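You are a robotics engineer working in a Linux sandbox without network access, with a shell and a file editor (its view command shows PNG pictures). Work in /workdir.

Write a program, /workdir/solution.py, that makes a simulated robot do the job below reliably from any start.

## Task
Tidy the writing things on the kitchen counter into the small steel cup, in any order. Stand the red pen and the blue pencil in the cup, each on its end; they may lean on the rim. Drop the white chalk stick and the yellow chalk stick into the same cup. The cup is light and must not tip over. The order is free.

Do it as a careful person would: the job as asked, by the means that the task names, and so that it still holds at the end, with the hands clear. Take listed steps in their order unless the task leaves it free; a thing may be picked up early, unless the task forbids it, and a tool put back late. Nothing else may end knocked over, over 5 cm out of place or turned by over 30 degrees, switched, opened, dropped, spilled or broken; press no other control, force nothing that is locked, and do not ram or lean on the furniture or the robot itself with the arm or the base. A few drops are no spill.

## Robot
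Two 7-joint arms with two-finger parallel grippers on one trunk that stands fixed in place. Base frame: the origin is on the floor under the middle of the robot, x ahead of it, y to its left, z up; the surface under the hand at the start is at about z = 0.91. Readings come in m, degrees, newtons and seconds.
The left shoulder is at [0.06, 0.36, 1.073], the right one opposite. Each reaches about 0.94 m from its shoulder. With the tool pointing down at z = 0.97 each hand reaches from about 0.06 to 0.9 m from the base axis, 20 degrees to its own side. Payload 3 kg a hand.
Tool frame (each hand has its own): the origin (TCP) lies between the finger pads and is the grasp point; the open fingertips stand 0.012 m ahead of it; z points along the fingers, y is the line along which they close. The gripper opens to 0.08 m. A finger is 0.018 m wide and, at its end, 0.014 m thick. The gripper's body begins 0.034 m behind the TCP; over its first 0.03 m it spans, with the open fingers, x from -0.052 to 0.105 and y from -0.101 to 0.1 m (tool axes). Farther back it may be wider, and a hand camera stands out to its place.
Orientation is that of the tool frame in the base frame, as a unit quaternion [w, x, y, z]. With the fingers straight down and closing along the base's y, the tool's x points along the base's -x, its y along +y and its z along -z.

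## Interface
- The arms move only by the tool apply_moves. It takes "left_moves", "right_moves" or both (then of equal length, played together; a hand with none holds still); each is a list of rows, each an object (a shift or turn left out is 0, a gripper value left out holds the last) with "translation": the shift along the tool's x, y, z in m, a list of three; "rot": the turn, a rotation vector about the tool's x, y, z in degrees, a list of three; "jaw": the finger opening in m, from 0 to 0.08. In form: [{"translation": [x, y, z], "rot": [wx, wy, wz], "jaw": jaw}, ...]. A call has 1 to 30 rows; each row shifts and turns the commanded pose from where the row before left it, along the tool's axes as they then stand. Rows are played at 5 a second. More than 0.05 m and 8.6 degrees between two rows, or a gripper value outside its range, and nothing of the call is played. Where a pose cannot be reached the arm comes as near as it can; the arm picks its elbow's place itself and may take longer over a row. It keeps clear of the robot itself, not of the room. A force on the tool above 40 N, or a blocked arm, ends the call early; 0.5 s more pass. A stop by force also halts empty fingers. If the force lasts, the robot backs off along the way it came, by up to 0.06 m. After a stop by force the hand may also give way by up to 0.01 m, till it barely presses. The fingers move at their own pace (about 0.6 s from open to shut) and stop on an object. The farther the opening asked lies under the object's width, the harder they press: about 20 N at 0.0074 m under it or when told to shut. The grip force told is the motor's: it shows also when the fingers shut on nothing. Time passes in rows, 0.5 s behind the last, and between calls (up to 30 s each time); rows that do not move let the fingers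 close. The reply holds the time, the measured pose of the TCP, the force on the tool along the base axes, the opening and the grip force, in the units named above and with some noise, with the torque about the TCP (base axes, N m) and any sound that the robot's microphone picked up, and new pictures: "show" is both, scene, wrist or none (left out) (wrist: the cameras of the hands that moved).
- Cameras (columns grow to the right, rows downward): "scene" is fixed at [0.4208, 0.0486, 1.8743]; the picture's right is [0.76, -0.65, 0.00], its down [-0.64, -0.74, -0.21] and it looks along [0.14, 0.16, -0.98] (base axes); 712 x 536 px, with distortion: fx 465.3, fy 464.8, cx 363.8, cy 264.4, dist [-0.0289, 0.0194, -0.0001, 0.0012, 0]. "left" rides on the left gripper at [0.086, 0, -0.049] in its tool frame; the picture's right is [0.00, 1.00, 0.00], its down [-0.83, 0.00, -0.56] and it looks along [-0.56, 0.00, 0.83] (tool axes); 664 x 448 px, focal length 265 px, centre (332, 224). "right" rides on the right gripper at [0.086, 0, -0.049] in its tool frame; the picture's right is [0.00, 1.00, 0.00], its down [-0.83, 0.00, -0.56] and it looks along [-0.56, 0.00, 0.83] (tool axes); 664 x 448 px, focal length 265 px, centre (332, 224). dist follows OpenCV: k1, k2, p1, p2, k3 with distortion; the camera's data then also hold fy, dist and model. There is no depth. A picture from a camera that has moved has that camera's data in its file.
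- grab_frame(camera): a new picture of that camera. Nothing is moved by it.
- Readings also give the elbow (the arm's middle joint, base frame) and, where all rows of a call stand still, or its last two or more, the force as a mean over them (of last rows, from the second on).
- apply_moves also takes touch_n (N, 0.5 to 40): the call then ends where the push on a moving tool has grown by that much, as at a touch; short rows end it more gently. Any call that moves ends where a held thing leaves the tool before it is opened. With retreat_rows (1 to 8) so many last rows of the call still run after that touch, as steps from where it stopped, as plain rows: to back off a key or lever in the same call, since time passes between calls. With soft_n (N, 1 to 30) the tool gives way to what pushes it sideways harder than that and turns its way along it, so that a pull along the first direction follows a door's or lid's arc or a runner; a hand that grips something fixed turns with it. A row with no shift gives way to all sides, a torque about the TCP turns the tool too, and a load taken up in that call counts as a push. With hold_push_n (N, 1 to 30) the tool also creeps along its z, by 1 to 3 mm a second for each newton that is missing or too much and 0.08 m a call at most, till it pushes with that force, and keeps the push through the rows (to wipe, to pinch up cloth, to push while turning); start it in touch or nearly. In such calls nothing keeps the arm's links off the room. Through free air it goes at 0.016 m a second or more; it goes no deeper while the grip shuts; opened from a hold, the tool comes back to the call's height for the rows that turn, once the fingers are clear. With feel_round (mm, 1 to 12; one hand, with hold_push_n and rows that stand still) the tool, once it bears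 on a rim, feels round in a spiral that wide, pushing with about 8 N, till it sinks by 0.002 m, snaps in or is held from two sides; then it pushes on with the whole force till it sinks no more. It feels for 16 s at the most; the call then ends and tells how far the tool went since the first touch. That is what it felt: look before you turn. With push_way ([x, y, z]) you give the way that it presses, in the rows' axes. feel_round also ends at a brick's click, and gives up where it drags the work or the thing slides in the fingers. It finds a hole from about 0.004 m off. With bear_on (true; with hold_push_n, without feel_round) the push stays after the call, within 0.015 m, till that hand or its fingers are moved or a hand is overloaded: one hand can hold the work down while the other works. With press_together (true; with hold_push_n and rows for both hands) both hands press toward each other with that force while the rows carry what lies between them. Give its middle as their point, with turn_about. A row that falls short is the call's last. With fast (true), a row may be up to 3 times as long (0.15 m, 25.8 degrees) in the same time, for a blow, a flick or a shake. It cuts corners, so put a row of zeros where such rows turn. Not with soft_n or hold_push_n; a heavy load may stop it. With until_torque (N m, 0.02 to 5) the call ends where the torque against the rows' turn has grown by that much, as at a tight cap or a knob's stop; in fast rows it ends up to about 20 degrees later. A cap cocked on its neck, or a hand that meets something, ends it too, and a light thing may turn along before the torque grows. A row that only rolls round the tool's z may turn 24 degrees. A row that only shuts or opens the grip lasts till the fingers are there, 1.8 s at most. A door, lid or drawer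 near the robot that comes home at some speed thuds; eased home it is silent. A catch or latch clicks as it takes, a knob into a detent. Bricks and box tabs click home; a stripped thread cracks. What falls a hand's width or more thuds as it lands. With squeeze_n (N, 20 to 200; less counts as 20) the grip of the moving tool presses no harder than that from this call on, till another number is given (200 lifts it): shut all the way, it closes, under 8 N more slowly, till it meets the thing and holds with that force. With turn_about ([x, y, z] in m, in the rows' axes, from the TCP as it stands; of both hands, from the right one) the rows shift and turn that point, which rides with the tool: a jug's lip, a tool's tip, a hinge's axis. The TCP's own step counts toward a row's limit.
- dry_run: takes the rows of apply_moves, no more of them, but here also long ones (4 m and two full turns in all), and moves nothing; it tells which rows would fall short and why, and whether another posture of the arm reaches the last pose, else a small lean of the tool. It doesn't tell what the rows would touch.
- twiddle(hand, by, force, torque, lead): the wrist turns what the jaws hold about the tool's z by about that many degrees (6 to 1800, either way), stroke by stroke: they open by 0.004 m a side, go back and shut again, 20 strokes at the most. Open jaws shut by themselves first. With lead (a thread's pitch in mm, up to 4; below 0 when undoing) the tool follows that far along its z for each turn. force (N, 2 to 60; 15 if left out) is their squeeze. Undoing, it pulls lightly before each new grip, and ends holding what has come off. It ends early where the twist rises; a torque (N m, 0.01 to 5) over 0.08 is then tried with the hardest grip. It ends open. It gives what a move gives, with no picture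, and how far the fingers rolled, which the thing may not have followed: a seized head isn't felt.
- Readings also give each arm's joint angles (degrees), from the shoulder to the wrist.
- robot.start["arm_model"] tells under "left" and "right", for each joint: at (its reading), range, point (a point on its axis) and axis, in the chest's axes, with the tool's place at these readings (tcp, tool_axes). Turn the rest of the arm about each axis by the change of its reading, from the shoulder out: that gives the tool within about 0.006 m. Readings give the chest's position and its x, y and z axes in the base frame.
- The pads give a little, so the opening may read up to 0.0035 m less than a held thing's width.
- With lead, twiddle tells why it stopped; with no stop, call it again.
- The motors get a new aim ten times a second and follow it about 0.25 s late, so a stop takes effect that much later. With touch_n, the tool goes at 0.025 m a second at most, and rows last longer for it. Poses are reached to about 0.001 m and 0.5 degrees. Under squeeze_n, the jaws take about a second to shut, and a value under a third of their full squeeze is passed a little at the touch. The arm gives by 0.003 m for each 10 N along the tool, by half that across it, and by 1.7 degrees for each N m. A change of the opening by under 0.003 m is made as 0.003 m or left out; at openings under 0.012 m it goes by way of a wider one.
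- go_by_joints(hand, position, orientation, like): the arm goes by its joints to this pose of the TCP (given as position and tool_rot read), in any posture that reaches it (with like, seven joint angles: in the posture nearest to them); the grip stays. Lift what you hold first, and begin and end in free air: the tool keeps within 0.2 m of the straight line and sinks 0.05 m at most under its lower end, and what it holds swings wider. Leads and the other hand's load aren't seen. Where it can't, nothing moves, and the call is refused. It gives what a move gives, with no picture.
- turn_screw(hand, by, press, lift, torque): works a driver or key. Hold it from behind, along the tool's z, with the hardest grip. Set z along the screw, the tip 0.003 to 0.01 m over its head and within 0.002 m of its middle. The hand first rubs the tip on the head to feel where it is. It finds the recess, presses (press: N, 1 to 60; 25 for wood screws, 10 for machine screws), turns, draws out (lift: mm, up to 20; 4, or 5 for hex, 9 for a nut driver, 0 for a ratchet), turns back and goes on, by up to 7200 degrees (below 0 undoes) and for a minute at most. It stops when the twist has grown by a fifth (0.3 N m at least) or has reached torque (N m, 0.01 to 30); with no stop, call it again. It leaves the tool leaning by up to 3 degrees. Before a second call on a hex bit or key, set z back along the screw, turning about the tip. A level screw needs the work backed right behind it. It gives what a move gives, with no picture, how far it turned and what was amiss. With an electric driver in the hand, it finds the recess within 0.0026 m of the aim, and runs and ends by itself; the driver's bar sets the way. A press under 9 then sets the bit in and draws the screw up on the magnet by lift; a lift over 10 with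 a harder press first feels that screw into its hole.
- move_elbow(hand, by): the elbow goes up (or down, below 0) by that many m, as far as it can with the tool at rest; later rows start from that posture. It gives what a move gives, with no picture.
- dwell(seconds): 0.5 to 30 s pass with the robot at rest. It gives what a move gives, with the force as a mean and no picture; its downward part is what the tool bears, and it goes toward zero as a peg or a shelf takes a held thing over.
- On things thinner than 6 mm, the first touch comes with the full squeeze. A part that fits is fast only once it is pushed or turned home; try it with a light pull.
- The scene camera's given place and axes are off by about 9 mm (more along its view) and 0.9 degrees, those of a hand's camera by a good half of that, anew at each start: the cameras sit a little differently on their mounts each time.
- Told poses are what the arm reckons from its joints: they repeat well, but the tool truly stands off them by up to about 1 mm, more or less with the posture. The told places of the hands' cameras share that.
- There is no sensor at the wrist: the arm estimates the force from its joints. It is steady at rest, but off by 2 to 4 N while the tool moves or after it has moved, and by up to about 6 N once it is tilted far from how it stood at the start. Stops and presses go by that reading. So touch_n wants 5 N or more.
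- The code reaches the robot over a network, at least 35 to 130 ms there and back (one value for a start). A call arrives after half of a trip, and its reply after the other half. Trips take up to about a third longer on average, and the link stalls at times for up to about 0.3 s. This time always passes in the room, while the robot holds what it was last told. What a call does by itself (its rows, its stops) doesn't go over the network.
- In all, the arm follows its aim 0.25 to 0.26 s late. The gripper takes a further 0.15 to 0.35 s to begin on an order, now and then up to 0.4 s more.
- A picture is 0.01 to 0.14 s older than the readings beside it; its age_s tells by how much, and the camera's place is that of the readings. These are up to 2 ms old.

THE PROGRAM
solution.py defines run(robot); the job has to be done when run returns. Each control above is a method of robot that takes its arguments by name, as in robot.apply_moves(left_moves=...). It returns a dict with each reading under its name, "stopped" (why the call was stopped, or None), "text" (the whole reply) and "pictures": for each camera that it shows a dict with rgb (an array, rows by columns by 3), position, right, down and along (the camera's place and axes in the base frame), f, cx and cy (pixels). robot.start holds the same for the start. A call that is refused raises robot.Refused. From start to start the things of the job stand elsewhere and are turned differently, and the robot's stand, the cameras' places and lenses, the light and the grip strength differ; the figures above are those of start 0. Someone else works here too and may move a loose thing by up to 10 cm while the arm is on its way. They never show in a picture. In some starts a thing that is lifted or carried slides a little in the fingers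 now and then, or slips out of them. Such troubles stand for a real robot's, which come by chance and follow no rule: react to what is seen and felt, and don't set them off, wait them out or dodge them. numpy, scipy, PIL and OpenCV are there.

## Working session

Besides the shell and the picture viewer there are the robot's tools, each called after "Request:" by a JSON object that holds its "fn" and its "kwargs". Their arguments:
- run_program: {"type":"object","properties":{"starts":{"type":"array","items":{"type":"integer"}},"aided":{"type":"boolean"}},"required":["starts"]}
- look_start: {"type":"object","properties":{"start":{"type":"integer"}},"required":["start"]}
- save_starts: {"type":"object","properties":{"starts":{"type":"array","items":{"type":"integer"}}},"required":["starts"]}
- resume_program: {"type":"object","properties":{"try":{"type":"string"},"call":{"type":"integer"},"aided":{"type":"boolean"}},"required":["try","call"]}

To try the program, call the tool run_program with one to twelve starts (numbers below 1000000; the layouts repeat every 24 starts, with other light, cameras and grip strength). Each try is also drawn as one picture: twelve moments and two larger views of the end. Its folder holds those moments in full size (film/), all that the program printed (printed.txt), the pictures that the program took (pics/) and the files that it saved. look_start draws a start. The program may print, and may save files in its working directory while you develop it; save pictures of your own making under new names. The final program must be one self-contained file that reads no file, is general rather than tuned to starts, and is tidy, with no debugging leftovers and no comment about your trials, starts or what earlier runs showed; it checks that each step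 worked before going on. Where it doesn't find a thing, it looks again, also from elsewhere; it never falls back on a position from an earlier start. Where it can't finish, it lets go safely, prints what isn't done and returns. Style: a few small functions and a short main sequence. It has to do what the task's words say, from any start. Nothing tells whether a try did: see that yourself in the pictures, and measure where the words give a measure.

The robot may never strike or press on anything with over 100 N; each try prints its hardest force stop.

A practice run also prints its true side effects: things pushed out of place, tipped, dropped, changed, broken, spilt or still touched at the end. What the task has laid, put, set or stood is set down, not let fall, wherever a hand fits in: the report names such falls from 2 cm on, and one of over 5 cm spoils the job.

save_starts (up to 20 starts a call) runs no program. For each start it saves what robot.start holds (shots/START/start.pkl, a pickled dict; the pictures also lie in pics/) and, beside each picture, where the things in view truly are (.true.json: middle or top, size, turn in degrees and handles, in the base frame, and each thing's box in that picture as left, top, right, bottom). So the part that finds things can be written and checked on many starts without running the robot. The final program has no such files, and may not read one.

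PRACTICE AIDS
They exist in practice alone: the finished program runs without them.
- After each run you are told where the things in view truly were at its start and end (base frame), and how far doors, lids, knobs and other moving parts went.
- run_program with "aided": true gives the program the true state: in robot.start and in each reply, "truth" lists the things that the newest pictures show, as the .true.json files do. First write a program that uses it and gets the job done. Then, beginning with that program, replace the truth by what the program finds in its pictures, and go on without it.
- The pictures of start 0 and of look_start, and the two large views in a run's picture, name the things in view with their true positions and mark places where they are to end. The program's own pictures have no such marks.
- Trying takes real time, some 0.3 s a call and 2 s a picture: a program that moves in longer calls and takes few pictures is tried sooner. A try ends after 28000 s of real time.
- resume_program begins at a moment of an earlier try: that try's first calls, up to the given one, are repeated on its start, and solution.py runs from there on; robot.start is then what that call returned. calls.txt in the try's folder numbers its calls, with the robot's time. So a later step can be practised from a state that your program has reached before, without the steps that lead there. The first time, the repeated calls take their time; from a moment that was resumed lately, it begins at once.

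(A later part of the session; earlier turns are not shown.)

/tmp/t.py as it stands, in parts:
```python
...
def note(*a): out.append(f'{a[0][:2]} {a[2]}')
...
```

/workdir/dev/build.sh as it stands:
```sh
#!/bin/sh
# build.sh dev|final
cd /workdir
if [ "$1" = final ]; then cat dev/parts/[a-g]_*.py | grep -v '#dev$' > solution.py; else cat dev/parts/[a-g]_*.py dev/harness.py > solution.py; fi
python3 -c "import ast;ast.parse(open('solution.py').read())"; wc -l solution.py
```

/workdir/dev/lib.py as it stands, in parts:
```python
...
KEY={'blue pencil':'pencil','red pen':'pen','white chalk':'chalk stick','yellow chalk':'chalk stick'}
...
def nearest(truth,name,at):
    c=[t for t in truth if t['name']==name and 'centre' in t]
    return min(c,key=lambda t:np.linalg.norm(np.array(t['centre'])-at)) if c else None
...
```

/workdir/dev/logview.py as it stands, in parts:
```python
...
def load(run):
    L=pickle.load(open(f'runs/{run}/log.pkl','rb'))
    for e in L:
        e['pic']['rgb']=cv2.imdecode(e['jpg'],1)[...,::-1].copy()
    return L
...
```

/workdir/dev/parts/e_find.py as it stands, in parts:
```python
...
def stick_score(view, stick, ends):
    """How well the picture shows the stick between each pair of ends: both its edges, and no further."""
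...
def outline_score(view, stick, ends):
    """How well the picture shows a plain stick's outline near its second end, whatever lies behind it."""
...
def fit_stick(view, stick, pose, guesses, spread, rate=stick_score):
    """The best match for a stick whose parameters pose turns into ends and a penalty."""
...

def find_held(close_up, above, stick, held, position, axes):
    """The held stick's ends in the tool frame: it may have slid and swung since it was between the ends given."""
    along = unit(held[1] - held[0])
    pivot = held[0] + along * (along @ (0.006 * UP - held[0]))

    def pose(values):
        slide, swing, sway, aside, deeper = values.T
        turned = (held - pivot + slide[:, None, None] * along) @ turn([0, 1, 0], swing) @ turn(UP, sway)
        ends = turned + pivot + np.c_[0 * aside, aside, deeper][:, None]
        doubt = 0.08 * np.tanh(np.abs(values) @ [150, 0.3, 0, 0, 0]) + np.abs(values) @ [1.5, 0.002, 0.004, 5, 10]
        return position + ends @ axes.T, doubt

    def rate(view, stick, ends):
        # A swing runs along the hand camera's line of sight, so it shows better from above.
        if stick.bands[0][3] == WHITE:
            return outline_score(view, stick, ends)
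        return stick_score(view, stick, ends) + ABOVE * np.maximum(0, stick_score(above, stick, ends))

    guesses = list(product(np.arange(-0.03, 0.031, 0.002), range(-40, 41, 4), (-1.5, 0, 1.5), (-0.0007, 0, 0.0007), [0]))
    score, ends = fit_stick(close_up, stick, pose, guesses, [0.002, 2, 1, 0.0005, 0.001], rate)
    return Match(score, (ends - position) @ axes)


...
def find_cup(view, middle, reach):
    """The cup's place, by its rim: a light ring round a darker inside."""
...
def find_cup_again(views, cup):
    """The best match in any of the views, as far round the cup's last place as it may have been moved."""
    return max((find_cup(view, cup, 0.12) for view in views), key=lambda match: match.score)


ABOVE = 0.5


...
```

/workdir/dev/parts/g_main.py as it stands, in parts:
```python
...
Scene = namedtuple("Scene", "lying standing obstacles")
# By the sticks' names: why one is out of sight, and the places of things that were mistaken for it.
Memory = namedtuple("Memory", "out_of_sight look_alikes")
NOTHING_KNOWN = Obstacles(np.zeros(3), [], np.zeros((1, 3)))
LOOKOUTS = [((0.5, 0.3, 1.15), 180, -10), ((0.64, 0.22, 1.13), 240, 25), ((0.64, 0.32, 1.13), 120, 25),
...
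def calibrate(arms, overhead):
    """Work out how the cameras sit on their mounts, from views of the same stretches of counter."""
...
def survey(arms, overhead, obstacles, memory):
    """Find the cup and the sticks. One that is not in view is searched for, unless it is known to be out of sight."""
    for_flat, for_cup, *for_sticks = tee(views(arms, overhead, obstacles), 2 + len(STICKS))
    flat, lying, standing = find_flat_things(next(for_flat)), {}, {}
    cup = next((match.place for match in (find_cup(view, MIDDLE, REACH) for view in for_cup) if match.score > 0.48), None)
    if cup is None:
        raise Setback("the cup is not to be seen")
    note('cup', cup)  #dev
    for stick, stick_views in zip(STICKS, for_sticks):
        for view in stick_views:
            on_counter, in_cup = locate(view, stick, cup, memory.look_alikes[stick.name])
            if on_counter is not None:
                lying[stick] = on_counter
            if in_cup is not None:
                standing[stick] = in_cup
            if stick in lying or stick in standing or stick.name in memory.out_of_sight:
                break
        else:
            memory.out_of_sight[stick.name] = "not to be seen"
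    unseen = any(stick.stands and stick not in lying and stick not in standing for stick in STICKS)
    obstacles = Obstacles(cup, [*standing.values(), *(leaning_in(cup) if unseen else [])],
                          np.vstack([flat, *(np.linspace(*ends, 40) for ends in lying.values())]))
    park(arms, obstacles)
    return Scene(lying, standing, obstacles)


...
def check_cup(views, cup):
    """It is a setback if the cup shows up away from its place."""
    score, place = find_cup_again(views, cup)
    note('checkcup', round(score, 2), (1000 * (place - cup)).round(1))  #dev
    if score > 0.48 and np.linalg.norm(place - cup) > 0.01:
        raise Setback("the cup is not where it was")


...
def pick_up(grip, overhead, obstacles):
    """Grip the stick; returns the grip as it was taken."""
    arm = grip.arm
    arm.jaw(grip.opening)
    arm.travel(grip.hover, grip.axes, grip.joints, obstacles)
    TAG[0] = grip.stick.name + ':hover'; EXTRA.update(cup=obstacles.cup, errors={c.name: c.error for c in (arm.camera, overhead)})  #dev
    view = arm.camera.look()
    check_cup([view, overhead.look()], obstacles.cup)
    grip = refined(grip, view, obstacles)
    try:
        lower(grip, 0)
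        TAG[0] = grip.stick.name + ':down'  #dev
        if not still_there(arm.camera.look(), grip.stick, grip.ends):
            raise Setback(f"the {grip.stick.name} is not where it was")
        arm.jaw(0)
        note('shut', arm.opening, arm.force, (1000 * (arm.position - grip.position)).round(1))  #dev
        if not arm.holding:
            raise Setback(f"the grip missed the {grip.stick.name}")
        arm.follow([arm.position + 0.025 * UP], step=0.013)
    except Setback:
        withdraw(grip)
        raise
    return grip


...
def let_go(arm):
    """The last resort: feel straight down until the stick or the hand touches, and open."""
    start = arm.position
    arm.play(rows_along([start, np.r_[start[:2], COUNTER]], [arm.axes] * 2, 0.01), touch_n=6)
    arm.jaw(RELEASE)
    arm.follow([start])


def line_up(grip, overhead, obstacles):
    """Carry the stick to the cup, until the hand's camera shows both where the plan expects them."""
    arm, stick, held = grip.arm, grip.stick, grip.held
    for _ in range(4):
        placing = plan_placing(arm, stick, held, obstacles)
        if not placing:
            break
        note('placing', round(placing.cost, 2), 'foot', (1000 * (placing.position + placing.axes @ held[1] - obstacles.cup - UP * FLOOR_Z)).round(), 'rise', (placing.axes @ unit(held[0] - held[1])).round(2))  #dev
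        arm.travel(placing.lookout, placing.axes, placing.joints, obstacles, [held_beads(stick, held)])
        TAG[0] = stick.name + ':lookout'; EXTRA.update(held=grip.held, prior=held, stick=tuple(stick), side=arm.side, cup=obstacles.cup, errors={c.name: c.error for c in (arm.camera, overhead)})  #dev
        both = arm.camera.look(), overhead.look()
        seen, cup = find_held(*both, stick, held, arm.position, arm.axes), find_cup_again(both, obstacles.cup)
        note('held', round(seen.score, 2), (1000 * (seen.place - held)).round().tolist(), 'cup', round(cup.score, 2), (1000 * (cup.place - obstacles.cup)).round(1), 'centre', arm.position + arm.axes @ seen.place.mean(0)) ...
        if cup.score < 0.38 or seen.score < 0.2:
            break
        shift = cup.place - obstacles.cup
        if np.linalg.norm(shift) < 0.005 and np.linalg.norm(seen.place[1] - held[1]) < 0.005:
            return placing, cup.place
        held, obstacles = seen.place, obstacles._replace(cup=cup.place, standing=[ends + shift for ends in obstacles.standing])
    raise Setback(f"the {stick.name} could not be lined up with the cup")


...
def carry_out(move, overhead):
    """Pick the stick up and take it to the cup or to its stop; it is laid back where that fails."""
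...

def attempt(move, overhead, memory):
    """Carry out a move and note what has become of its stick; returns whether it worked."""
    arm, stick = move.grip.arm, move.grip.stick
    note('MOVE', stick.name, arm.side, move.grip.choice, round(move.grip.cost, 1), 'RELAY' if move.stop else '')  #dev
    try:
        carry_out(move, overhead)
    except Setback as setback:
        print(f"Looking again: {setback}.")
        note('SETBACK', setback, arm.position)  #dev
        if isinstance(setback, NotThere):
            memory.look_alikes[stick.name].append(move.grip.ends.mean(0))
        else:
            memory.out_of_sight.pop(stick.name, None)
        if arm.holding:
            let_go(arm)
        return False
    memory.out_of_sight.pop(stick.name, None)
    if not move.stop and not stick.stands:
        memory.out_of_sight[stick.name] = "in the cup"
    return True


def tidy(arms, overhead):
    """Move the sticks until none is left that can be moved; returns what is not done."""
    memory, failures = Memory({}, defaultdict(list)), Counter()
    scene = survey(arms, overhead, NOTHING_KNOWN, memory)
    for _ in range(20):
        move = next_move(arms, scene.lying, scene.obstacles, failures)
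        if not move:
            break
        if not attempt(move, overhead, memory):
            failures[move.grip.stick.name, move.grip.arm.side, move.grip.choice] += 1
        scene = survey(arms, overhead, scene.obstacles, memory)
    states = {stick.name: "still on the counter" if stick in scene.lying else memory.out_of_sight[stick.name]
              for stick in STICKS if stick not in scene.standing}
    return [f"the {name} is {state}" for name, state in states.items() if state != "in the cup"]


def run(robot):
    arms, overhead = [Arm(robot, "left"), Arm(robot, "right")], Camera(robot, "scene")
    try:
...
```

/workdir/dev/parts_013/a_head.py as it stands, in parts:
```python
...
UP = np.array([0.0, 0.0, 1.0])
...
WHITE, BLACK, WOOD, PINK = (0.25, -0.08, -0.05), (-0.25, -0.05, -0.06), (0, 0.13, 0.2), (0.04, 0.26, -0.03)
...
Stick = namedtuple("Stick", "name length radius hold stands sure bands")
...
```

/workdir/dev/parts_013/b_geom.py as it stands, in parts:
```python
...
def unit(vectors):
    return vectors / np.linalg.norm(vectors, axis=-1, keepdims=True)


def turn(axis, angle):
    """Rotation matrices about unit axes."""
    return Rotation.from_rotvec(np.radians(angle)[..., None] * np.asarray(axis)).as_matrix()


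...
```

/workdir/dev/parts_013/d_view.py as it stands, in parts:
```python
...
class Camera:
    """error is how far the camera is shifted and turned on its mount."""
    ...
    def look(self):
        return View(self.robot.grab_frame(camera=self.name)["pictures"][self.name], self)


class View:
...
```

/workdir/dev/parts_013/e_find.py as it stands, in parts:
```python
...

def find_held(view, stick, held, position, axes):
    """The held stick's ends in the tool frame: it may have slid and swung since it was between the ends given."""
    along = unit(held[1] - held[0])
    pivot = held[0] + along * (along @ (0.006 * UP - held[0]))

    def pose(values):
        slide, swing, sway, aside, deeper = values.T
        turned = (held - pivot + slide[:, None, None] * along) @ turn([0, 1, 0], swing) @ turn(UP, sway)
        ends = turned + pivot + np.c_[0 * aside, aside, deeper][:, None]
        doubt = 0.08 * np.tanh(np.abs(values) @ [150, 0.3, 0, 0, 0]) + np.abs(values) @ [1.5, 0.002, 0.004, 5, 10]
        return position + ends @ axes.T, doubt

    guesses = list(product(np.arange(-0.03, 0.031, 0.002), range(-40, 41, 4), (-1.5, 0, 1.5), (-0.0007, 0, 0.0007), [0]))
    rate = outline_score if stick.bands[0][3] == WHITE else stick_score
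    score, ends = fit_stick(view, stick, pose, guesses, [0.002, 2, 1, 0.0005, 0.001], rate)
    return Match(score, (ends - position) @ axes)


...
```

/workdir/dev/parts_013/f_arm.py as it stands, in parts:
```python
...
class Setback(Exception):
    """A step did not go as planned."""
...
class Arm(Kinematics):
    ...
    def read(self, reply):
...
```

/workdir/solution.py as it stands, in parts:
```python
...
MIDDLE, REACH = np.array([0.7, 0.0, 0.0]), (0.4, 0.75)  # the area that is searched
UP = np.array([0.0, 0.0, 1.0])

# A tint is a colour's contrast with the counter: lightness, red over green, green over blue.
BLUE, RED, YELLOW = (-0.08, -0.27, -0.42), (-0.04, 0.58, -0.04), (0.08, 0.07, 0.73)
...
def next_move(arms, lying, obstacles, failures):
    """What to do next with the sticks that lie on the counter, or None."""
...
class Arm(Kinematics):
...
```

```bash
cd /workdir; python3 - <<'E'
import glob
def sub(old,new):
    hits=[f for f in glob.glob('/workdir/dev/parts/*.py') if old in open(f).read()]
    assert len(hits)==1,(old,hits)
    s=open(hits[0]).read(); assert s.count(old)==1; open(hits[0],'w').write(s.replace(old,new))
sub("def find_held(close_up, above, stick,","def find_held(view, stick,")
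sub('''    def rate(view, stick, ends):
        # A swing runs along the hand camera's line of sight, so it shows better from above.
        if stick.bands[0][3] == WHITE:
            return outline_score(view, stick, ends)
        return stick_score(view, stick, ends) + ABOVE * np.maximum(0, stick_score(above, stick, ends))

''','')
sub('''    score, ends = fit_stick(close_up, stick, pose,''','''    rate = outline_score if stick.bands[0][3] == WHITE else stick_score
    score, ends = fit_stick(view, stick, pose,''')
sub('''    """The best match in any of the views, as far round the cup's last place as it may have been moved."""
    return max((find_cup(view, cup, 0.12) for view in views), key=lambda match: match.score)


ABOVE = 0.5
''','''    """The cup's place: near the last one or, where it shows clearly, further off. None if it is hidden."""
    for reach, sure in ((0.012, 0.38), (0.12, 0.5)):
        score, place = max((find_cup(view, cup, reach) for view in views), key=lambda match: match.score)
        note('cupagain', reach, round(score, 2), (1000 * (place - cup)).round(1))  #dev
        if score > sure:
            return place
    return None
''')
sub('''    score, place = find_cup_again(views, cup)
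    note('checkcup', round(score, 2), (1000 * (place - cup)).round(1))  #dev
    if score > 0.48 and np.linalg.norm(place - cup) > 0.01:
''','''    place = find_cup_again(views, cup)
    if place is not None and np.linalg.norm(place - cup) > 0.01:
''')
s=open('/workdir/dev/parts/g_main.py').read()
a=s.index("        both = arm.camera.look(), overhead.look()"); b=s.index('    raise Setback(f"the {stick.name} could not be lined up')
s=s[:a]+'''        view = arm.camera.look()
        seen = find_held(view, stick, held, arm.position, arm.axes)
        note('held', round(seen.score, 2), (1000 * (seen.place - held)).round().tolist())  #dev
        cup = find_cup_again([view, overhead.look()], obstacles.cup)
        if cup is None or seen.score < 0.2:
            break
        shift = cup - obstacles.cup
        if np.linalg.norm(shift) < 0.005 and np.linalg.norm(seen.place[1] - held[1]) < 0.005:
            return placing, cup
        held, obstacles = seen.place, obstacles._replace(cup=cup, standing=[ends + shift for ends in obstacles.standing])
'''+s[b:]
open('/workdir/dev/parts/g_main.py','w').write(s)
sub("np.abs(values) @ [1.5, 0.002, 0.004, 5, 10]","np.abs(values) @ PRIOR")
E
cat > dev/t_held4.py <<'E'
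exec(open('dev/t_held2.py').read().split("if __name__")[0])
def cases2(runs):
    for run in runs:
        for i,e in enumerate(load(run)):
            if e['tag'].endswith('lookout') and e['cam']!='scene' and e.get('extra'):
                x=e['extra']; st=Stick(*x['stick']); cam=Camera(None,e['cam']); cam.error=x['errors'][e['cam']]
                w,a,b,c=e['state'][x['side']+'_tool_rot']; axes=Rotation.from_quat([a,b,c,w]).as_matrix(); pos=np.array(e['state'][x['side']+'_position'])
                t=e['truth'] and nearest(e['truth'],KEY[st.name],pos+axes@x['held'].mean(0))
                yield dict(run=run,i=i,pic=e['pic'],cam=cam,st=st,held=x['held'],pos=pos,axes=axes,true=(np.array(t['centre'])-pos)@axes if t else x['held'].mean(0))
res=defaultdict(list)
sws=eval(sys.argv[1])
for c in cases2(sys.argv[2:]):
    v=View(c['pic'],c['cam']); a=unit(c['held'][1]-c['held'][0]); B=np.array([a,[0,1,0],np.cross(a,[0,1,0])])
    piv=c['held'][0]+a*(a@(0.006*UP-c['held'][0]))
    for k in (0.002,0.005,0.008):
        PRIOR=[1.5,k,0.004,5,10]
        for sw in sws:
            prior=(c['held']-piv)@turn([0,1,0],np.array(float(sw)))+piv
            m=find_held(v,c['st'],prior,c['pos'],c['axes'])
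            d=1000*B@(m.place.mean(0)-c['true']); res[c['st'].name,sw,k].append(np.r_[d,10*m.score])
            if sw==0 and abs(d[2])>3: print(c['run'],c['i'],c['st'].name,k,d,round(m.score,2))
for k,v in sorted(res.items()): print(k,len(v),np.sqrt(np.mean(np.square(v),0)),np.abs(v).max(0)[:3],np.min(v,0)[3].round(1))
E
(timeout 570 python3 dev/t_held4.py '[0]' $(ls runs | grep -E '^(008|009|011|012|013|014)_') > /tmp/h1.txt &  timeout 570 python3 dev/t_held4.py '[-25,25]' $(ls runs | grep -E '^014_') > /tmp/h2.txt; wait); cat /tmp/h1.txt /tmp/h2.txt
```

```text
009_start16 31 white chalk 0.005 [-0.3  0.4  3.5] 0.7
009_start16 31 white chalk 0.008 [-0.3  0.4  3.3] 0.71
012_start16 31 white chalk 0.002 [-3.2  1.3 -5.3] 0.58
012_start16 31 white chalk 0.005 [-3.2  1.3 -5.3] 0.58
012_start16 31 white chalk 0.008 [-3.2  1.4 -5.2] 0.58
012_start5 21 red pen 0.002 [ 3.6 -0.5  5.3] 0.58
013_start110 18 red pen 0.002 [ 1.7  0.  -4.1] 0.44
('blue pencil', 0, 0.002) 42 [1.  0.7 0.9 6. ] [1.8 2.5 2.2] 5.0
('blue pencil', 0, 0.005) 42 [0.9 0.7 0.8 6. ] [1.9 2.5 2.1] 5.0
('blue pencil', 0, 0.008) 42 [0.9 0.7 0.8 6. ] [1.8 2.5 2.1] 5.0
('red pen', 0, 0.002) 45 [1.3 1.4 1.2 6.2] [3.6 3.1 5.3] 3.9
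('red pen', 0, 0.005) 45 [1.2 1.4 0.7 6.2] [2.6 3.  2.1] 3.9
('red pen', 0, 0.008) 45 [1.2 1.4 0.7 6.2] [2.5 3.  1.9] 3.9
('white chalk', 0, 0.002) 42 [1.  0.7 1.1 6.7] [3.2 2.1 5.3] 5.0
('white chalk', 0, 0.005) 42 [1.  0.7 1.3 6.7] [3.2 2.2 5.3] 5.1
('white chalk', 0, 0.008) 42 [0.9 0.7 1.2 6.7] [3.2 2.  5.2] 5.1
('yellow chalk', 0, 0.002) 42 [0.9 0.9 0.8 7.2] [2.2 2.  2.3] 5.6
('yellow chalk', 0, 0.005) 42 [0.9 0.9 0.8 7.2] [2.2 2.  2.4] 5.6
('yellow chalk', 0, 0.008) 42 [0.8 0.9 0.8 7.2] [1.9 2.  2.5] 5.6
('blue pencil', -25, 0.002) 12 [2.  0.8 1.4 4.7] [3.9 1.6 3.2] 3.8
('blue pencil', -25, 0.005) 12 [3.3 0.8 2.1 4. ] [6.2 1.6 3.3] 3.2
('blue pencil', -25, 0.008) 12 [6.8 0.8 2.8 3.5] [12.8  1.6  4.6] 2.6
('blue pencil', 25, 0.002) 12 [8.3 0.8 3.4 4.9] [14.1  1.9  6.6] 4.0
('blue pencil', 25, 0.005) 12 [10.6  0.8  5.8  4.5] [16.5  1.9 12.5] 3.4
('blue pencil', 25, 0.008) 12 [12.6  0.7  7.6  4.1] [19.1  1.9 13.6] 2.9
('red pen', -25, 0.002) 12 [2.5 1.5 3.1 5.3] [3.8 2.9 4.9] 4.3
('red pen', -25, 0.005) 12 [ 4.7  1.6 10.1  4.8] [ 8.5  2.9 15.6] 4.0
('red pen', -25, 0.008) 12 [ 4.9  1.7 13.   4.6] [ 8.5  3.  15.7] 3.3
('red pen', 25, 0.002) 12 [2.  1.5 2.7 5.3] [3.3 2.8 5.3] 4.3
('red pen', 25, 0.005) 12 [2.7 1.3 3.5 4.6] [ 6.6  2.4 10.5] 3.5
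('red pen', 25, 0.008) 12 [ 5.5  1.3 11.6  4.3] [ 9.6  2.3 15.8] 3.6
('white chalk', -25, 0.002) 12 [0.9 0.9 1.3 5.7] [1.6 1.7 2.2] 4.4
('white chalk', -25, 0.005) 12 [1.2 0.9 2.1 5. ] [2.3 1.8 4. ] 3.5
('white chalk', -25, 0.008) 12 [1.2 0.8 4.4 4.3] [ 2.3  1.7 13.7] 2.8
('white chalk', 25, 0.002) 12 [1.4 0.9 1.8 5.9] [3.2 1.4 4.5] 4.9
('white chalk', 25, 0.005) 12 [1.6 0.9 2.5 5.4] [3.1 1.7 4.4] 4.5
('white chalk', 25, 0.008) 12 [2.6 1.  4.5 5. ] [ 4.6  1.8 10.9] 4.0
('yellow chalk', -25, 0.002) 12 [1.4 0.9 2.6 6.2] [3.9 1.9 3.9] 4.9
('yellow chalk', -25, 0.005) 12 [2.7 0.9 4.3 5.6] [5.6 2.  6.5] 4.2
('yellow chalk', -25, 0.008) 12 [3.3 0.9 5.5 5.2] [5.7 2.  9.8] 3.7
('yellow chalk', 25, 0.002) 12 [0.7 0.9 0.9 6.2] [1.5 1.9 1.7] 4.8
('yellow chalk', 25, 0.005) 12 [0.9 0.9 1.  5.6] [2.2 1.8 2.3] 4.1
('yellow chalk', 25, 0.008) 12 [3.  1.  7.3 5. ] [ 5.4  1.9 12.7] 3.6
```

```bash
cd /workdir; python3 - <<'E'
import glob
def sub(old,new):
    hits=[f for f in glob.glob('/workdir/dev/parts/*.py') if old in open(f).read()]
    assert len(hits)==1,(old,hits)
    s=open(hits[0]).read(); assert s.count(old)==1; open(hits[0],'w').write(s.replace(old,new))
s=open('dev/t_held4.py').read().replace('(0.002,0.005,0.008)','(0.003,0.004)'); open('dev/t_held4.py','w').write(s)
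E
python3 dev/t_held4.py '[0]' 012_start5 013_start110 | head -5
sed -i 's/np.abs(values) @ PRIOR/np.abs(values) @ [1.5, 0.004, 0.004, 5, 10]/' dev/parts/e_find.py
python3 - <<'E'
import glob
def sub(old,new):
    hits=[f for f in glob.glob('/workdir/dev/parts/*.py') if old in open(f).read()]
    assert len(hits)==1,(old,hits)
    s=open(hits[0]).read(); assert s.count(old)==1; open(hits[0],'w').write(s.replace(old,new))
s=open('/workdir/dev/parts/g_main.py').read()
a=s.index("def attempt(")
s=s[:a]+'''def attempt(move, overhead, memory):
    """Carry out a move and note what has become of its stick."""
    arm, stick = move.grip.arm, move.grip.stick
    note('MOVE', stick.name, arm.side, move.grip.choice, round(move.grip.cost, 1), 'RELAY' if move.stop else '')  #dev
    try:
        carry_out(move, overhead)
    except Setback as setback:
        print(f"Looking again: {setback}.")
        note('SETBACK', setback, arm.position)  #dev
        memory.failures[stick.name, arm.side, move.grip.choice] += 1
        if isinstance(setback, NotThere):
            memory.look_alikes[stick.name].append(move.grip.ends.mean(0))
        else:
            memory.out_of_sight.pop(stick.name, None)
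        if arm.holding:
            let_go(arm)
    else:
        memory.out_of_sight.pop(stick.name, None)
        if not move.stop and not stick.stands:
            memory.out_of_sight[stick.name] = DROPPED


def report(scene, memory):
    """Print what is not done."""
    states = {stick.name: "still on the counter" if stick in scene.lying else memory.out_of_sight.get(stick.name, LOST)
              for stick in STICKS if stick not in scene.standing}
    undone = "; ".join(f"the {name} is {state}" for name, state in states.items() if state != DROPPED)
    print(f"Not done: {undone}." if undone else "The pen, the pencil and both chalk sticks are in the cup.")


def run(robot):
    arms, overhead = [Arm(robot, "left"), Arm(robot, "right")], Camera(robot, "scene")
    scene, memory = Scene({}, {}, NOTHING_KNOWN), Memory({}, defaultdict(list), Counter())
    try:
        calibrate(arms, overhead)
        scene = survey(arms, overhead, scene.obstacles, memory)
        for _ in range(MOST_MOVES):
            move = next_move(arms, scene.lying, scene.obstacles, memory.failures)
            if not move:
                break
            attempt(move, overhead, memory)
            scene = survey(arms, overhead, scene.obstacles, memory)
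    except Setback as setback:
        print(f"Giving up: {setback}.")
    report(scene, memory)
'''
open('/workdir/dev/parts/g_main.py','w').write(s)
sub('''# By the sticks' names: why one is out of sight, and the places of things that were mistaken for it.
Memory = namedtuple("Memory", "out_of_sight look_alikes")
''','''# For each stick: why it is out of sight, the places of things mistaken for it, and how often each grip failed.
Memory = namedtuple("Memory", "out_of_sight look_alikes failures")
DROPPED, LOST = "in the cup", "not to be seen"
''')
sub('''memory.out_of_sight[stick.name] = "not to be seen"''','''memory.out_of_sight[stick.name] = LOST''')
sub('''UP = np.array([0.0, 0.0, 1.0])
''','''UP = np.array([0.0, 0.0, 1.0])
MOST_MOVES = 20
''')
E
dev/build.sh final; awk 'length>120{print FILENAME":"NR": "length": "$0}' solution.py; python3 -m pyflakes solution.py 2>&1 | head
```

```text
('blue pencil', 0, 0.003) 2 [0.2 0.6 0.3 6.5] [0.2 0.7 0.3] 6.2
('blue pencil', 0, 0.004) 2 [0.1 0.6 0.3 6.5] [0.2 0.7 0.4] 6.2
('red pen', 0, 0.003) 5 [2.  0.6 1.5 5.1] [3.3 1.  2.1] 4.4
('red pen', 0, 0.004) 5 [2.1 0.6 1.3 5.1] [3.4 1.  2.2] 4.4
('white chalk', 0, 0.003) 2 [0.6 0.3 0.1 6.3] [0.9 0.4 0.1] 5.6
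946 solution.py
solution.py:153: 124:         return origin + axes @ self.model["tcp"], axes @ self.model["tool_axes"].T, np.stack(points, 1), np.stack(hinges, 1)
solution.py:160: 121:             error = np.hstack([position - at, 0.2 * Rotation.from_matrix(axes @ np.swapaxes(at_axes, 1, 2)).as_rotvec()])
solution.py:184: 123:         centres = [elbow + share * (wrist - elbow) for share in (0, 0.25, 0.5, 0.75, 1)] + [wrist + across, wrist - across]
solution.py:213: 121:     """Cost for the arm itself of passing the positions in path (infinite where it cannot), and its last joint angles."""
solution.py:236: 122:     hover = position + 0.1 * UP - outward * np.clip(0.2 * (np.linalg.norm(outward, axis=1, keepdims=True) - 0.6), 0, 0.03)
solution.py:246: 125:             crowding = np.maximum(0, [0.012 - gap, 0.008 - load_gap, 0.01 - flat.flat_gap(np.hstack([hand, load])[0])]).sum()
solution.py:274: 130:     cost = (200 * np.maximum(0, 0.012 - hand_gap) + 200 * np.maximum(0, 0.012 - stick_gap) + 100 * np.maximum(0, 0.004 - fall_gap)
solution.py:275: 133:             + 30 * height + (swing / 80) ** 2 + 0.2 * (side / 50) ** 2 + stick.stands * (1 - level(facing + side)[:, 0] - lean / 40))
solution.py:283: 137:     return Placing(total.min(), position[i], axes[i], entry[i], lookout[i], joints[total.argmin()]) if np.isfinite(total.min()) else None
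solution.py:315: 124:         ends = lying_ends(grip.stick, np.array(list(product((0.68, 0.74), np.arange(-0.3, 0.31, 0.05), range(0, 360, 45)))))
solution.py:377: 132:         pixels = np.c_[lens["cx"] + lens["f"] * (gain * x + p2 * r2), lens["cy"] + lens.get("fy", lens["f"]) * (gain * y + p1 * r2)]
solution.py:389: 123:     """For patches of the counter that both views show, up to search mm apart: the lines of sight in each camera's axes."""
solution.py:399: 130:             found.append([(points[i, j] - first.position) @ first.axes, (points[i + di, j + dj] - second.position) @ second.axes])
solution.py:451: 131:     stations = [(at, radius, *tint) for at in np.r_[start - np.array([2, 5, 9, 14]) / 1000, stop + np.array([2, 5, 9, 14]) / 1000]]
solution.py:452: 130:     stations += [(at, radius, *tint) for start, stop, radius, tint in stick.bands for at in np.arange(start + 0.001, stop, 0.003)]
solution.py:480: 139:     face = points[:, :1] + radius * (across[:, :1] * level(np.arange(-40, 41, 10))[:, 1:2] + facing * level(np.arange(-40, 41, 10))[:, :1])
solution.py:483: 156:     return 0.4 * (step(points + radius * across, across) + step(points - radius * across, -across) + step(face, along)) - 0.3 * np.nan_to_num(breaks, nan=1)
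solution.py:513: 125:         for point, way in product(points.reshape(-1, 3)[peaks[np.argsort(-fit.flat[peaks])[:10]]], (heading, heading + 180)):
solution.py:557: 121:     guesses = list(product(np.arange(-0.03, 0.031, 0.002), range(-40, 41, 4), (-1.5, 0, 1.5), (-0.0007, 0, 0.0007), [0]))
solution.py:688: 121:         spheres = np.hstack([placed(np.vstack([BODY, fingers(self.opening), *load]), way, frames), self.links(postures)])
solution.py:710: 129:             self.call("go_by_joints", hand=self.side, position=position.tolist(), orientation=[w, x, y, z], like=joints.tolist())
solution.py:762: 122:     cup = next((match.place for match in (find_cup(view, MIDDLE, REACH) for view in for_cup) if match.score > 0.48), None)
solution.py:873: 121:         held, obstacles = seen.place, obstacles._replace(cup=cup, standing=[ends + shift for ends in obstacles.standing])
python3.13: No module named pyflakes
```

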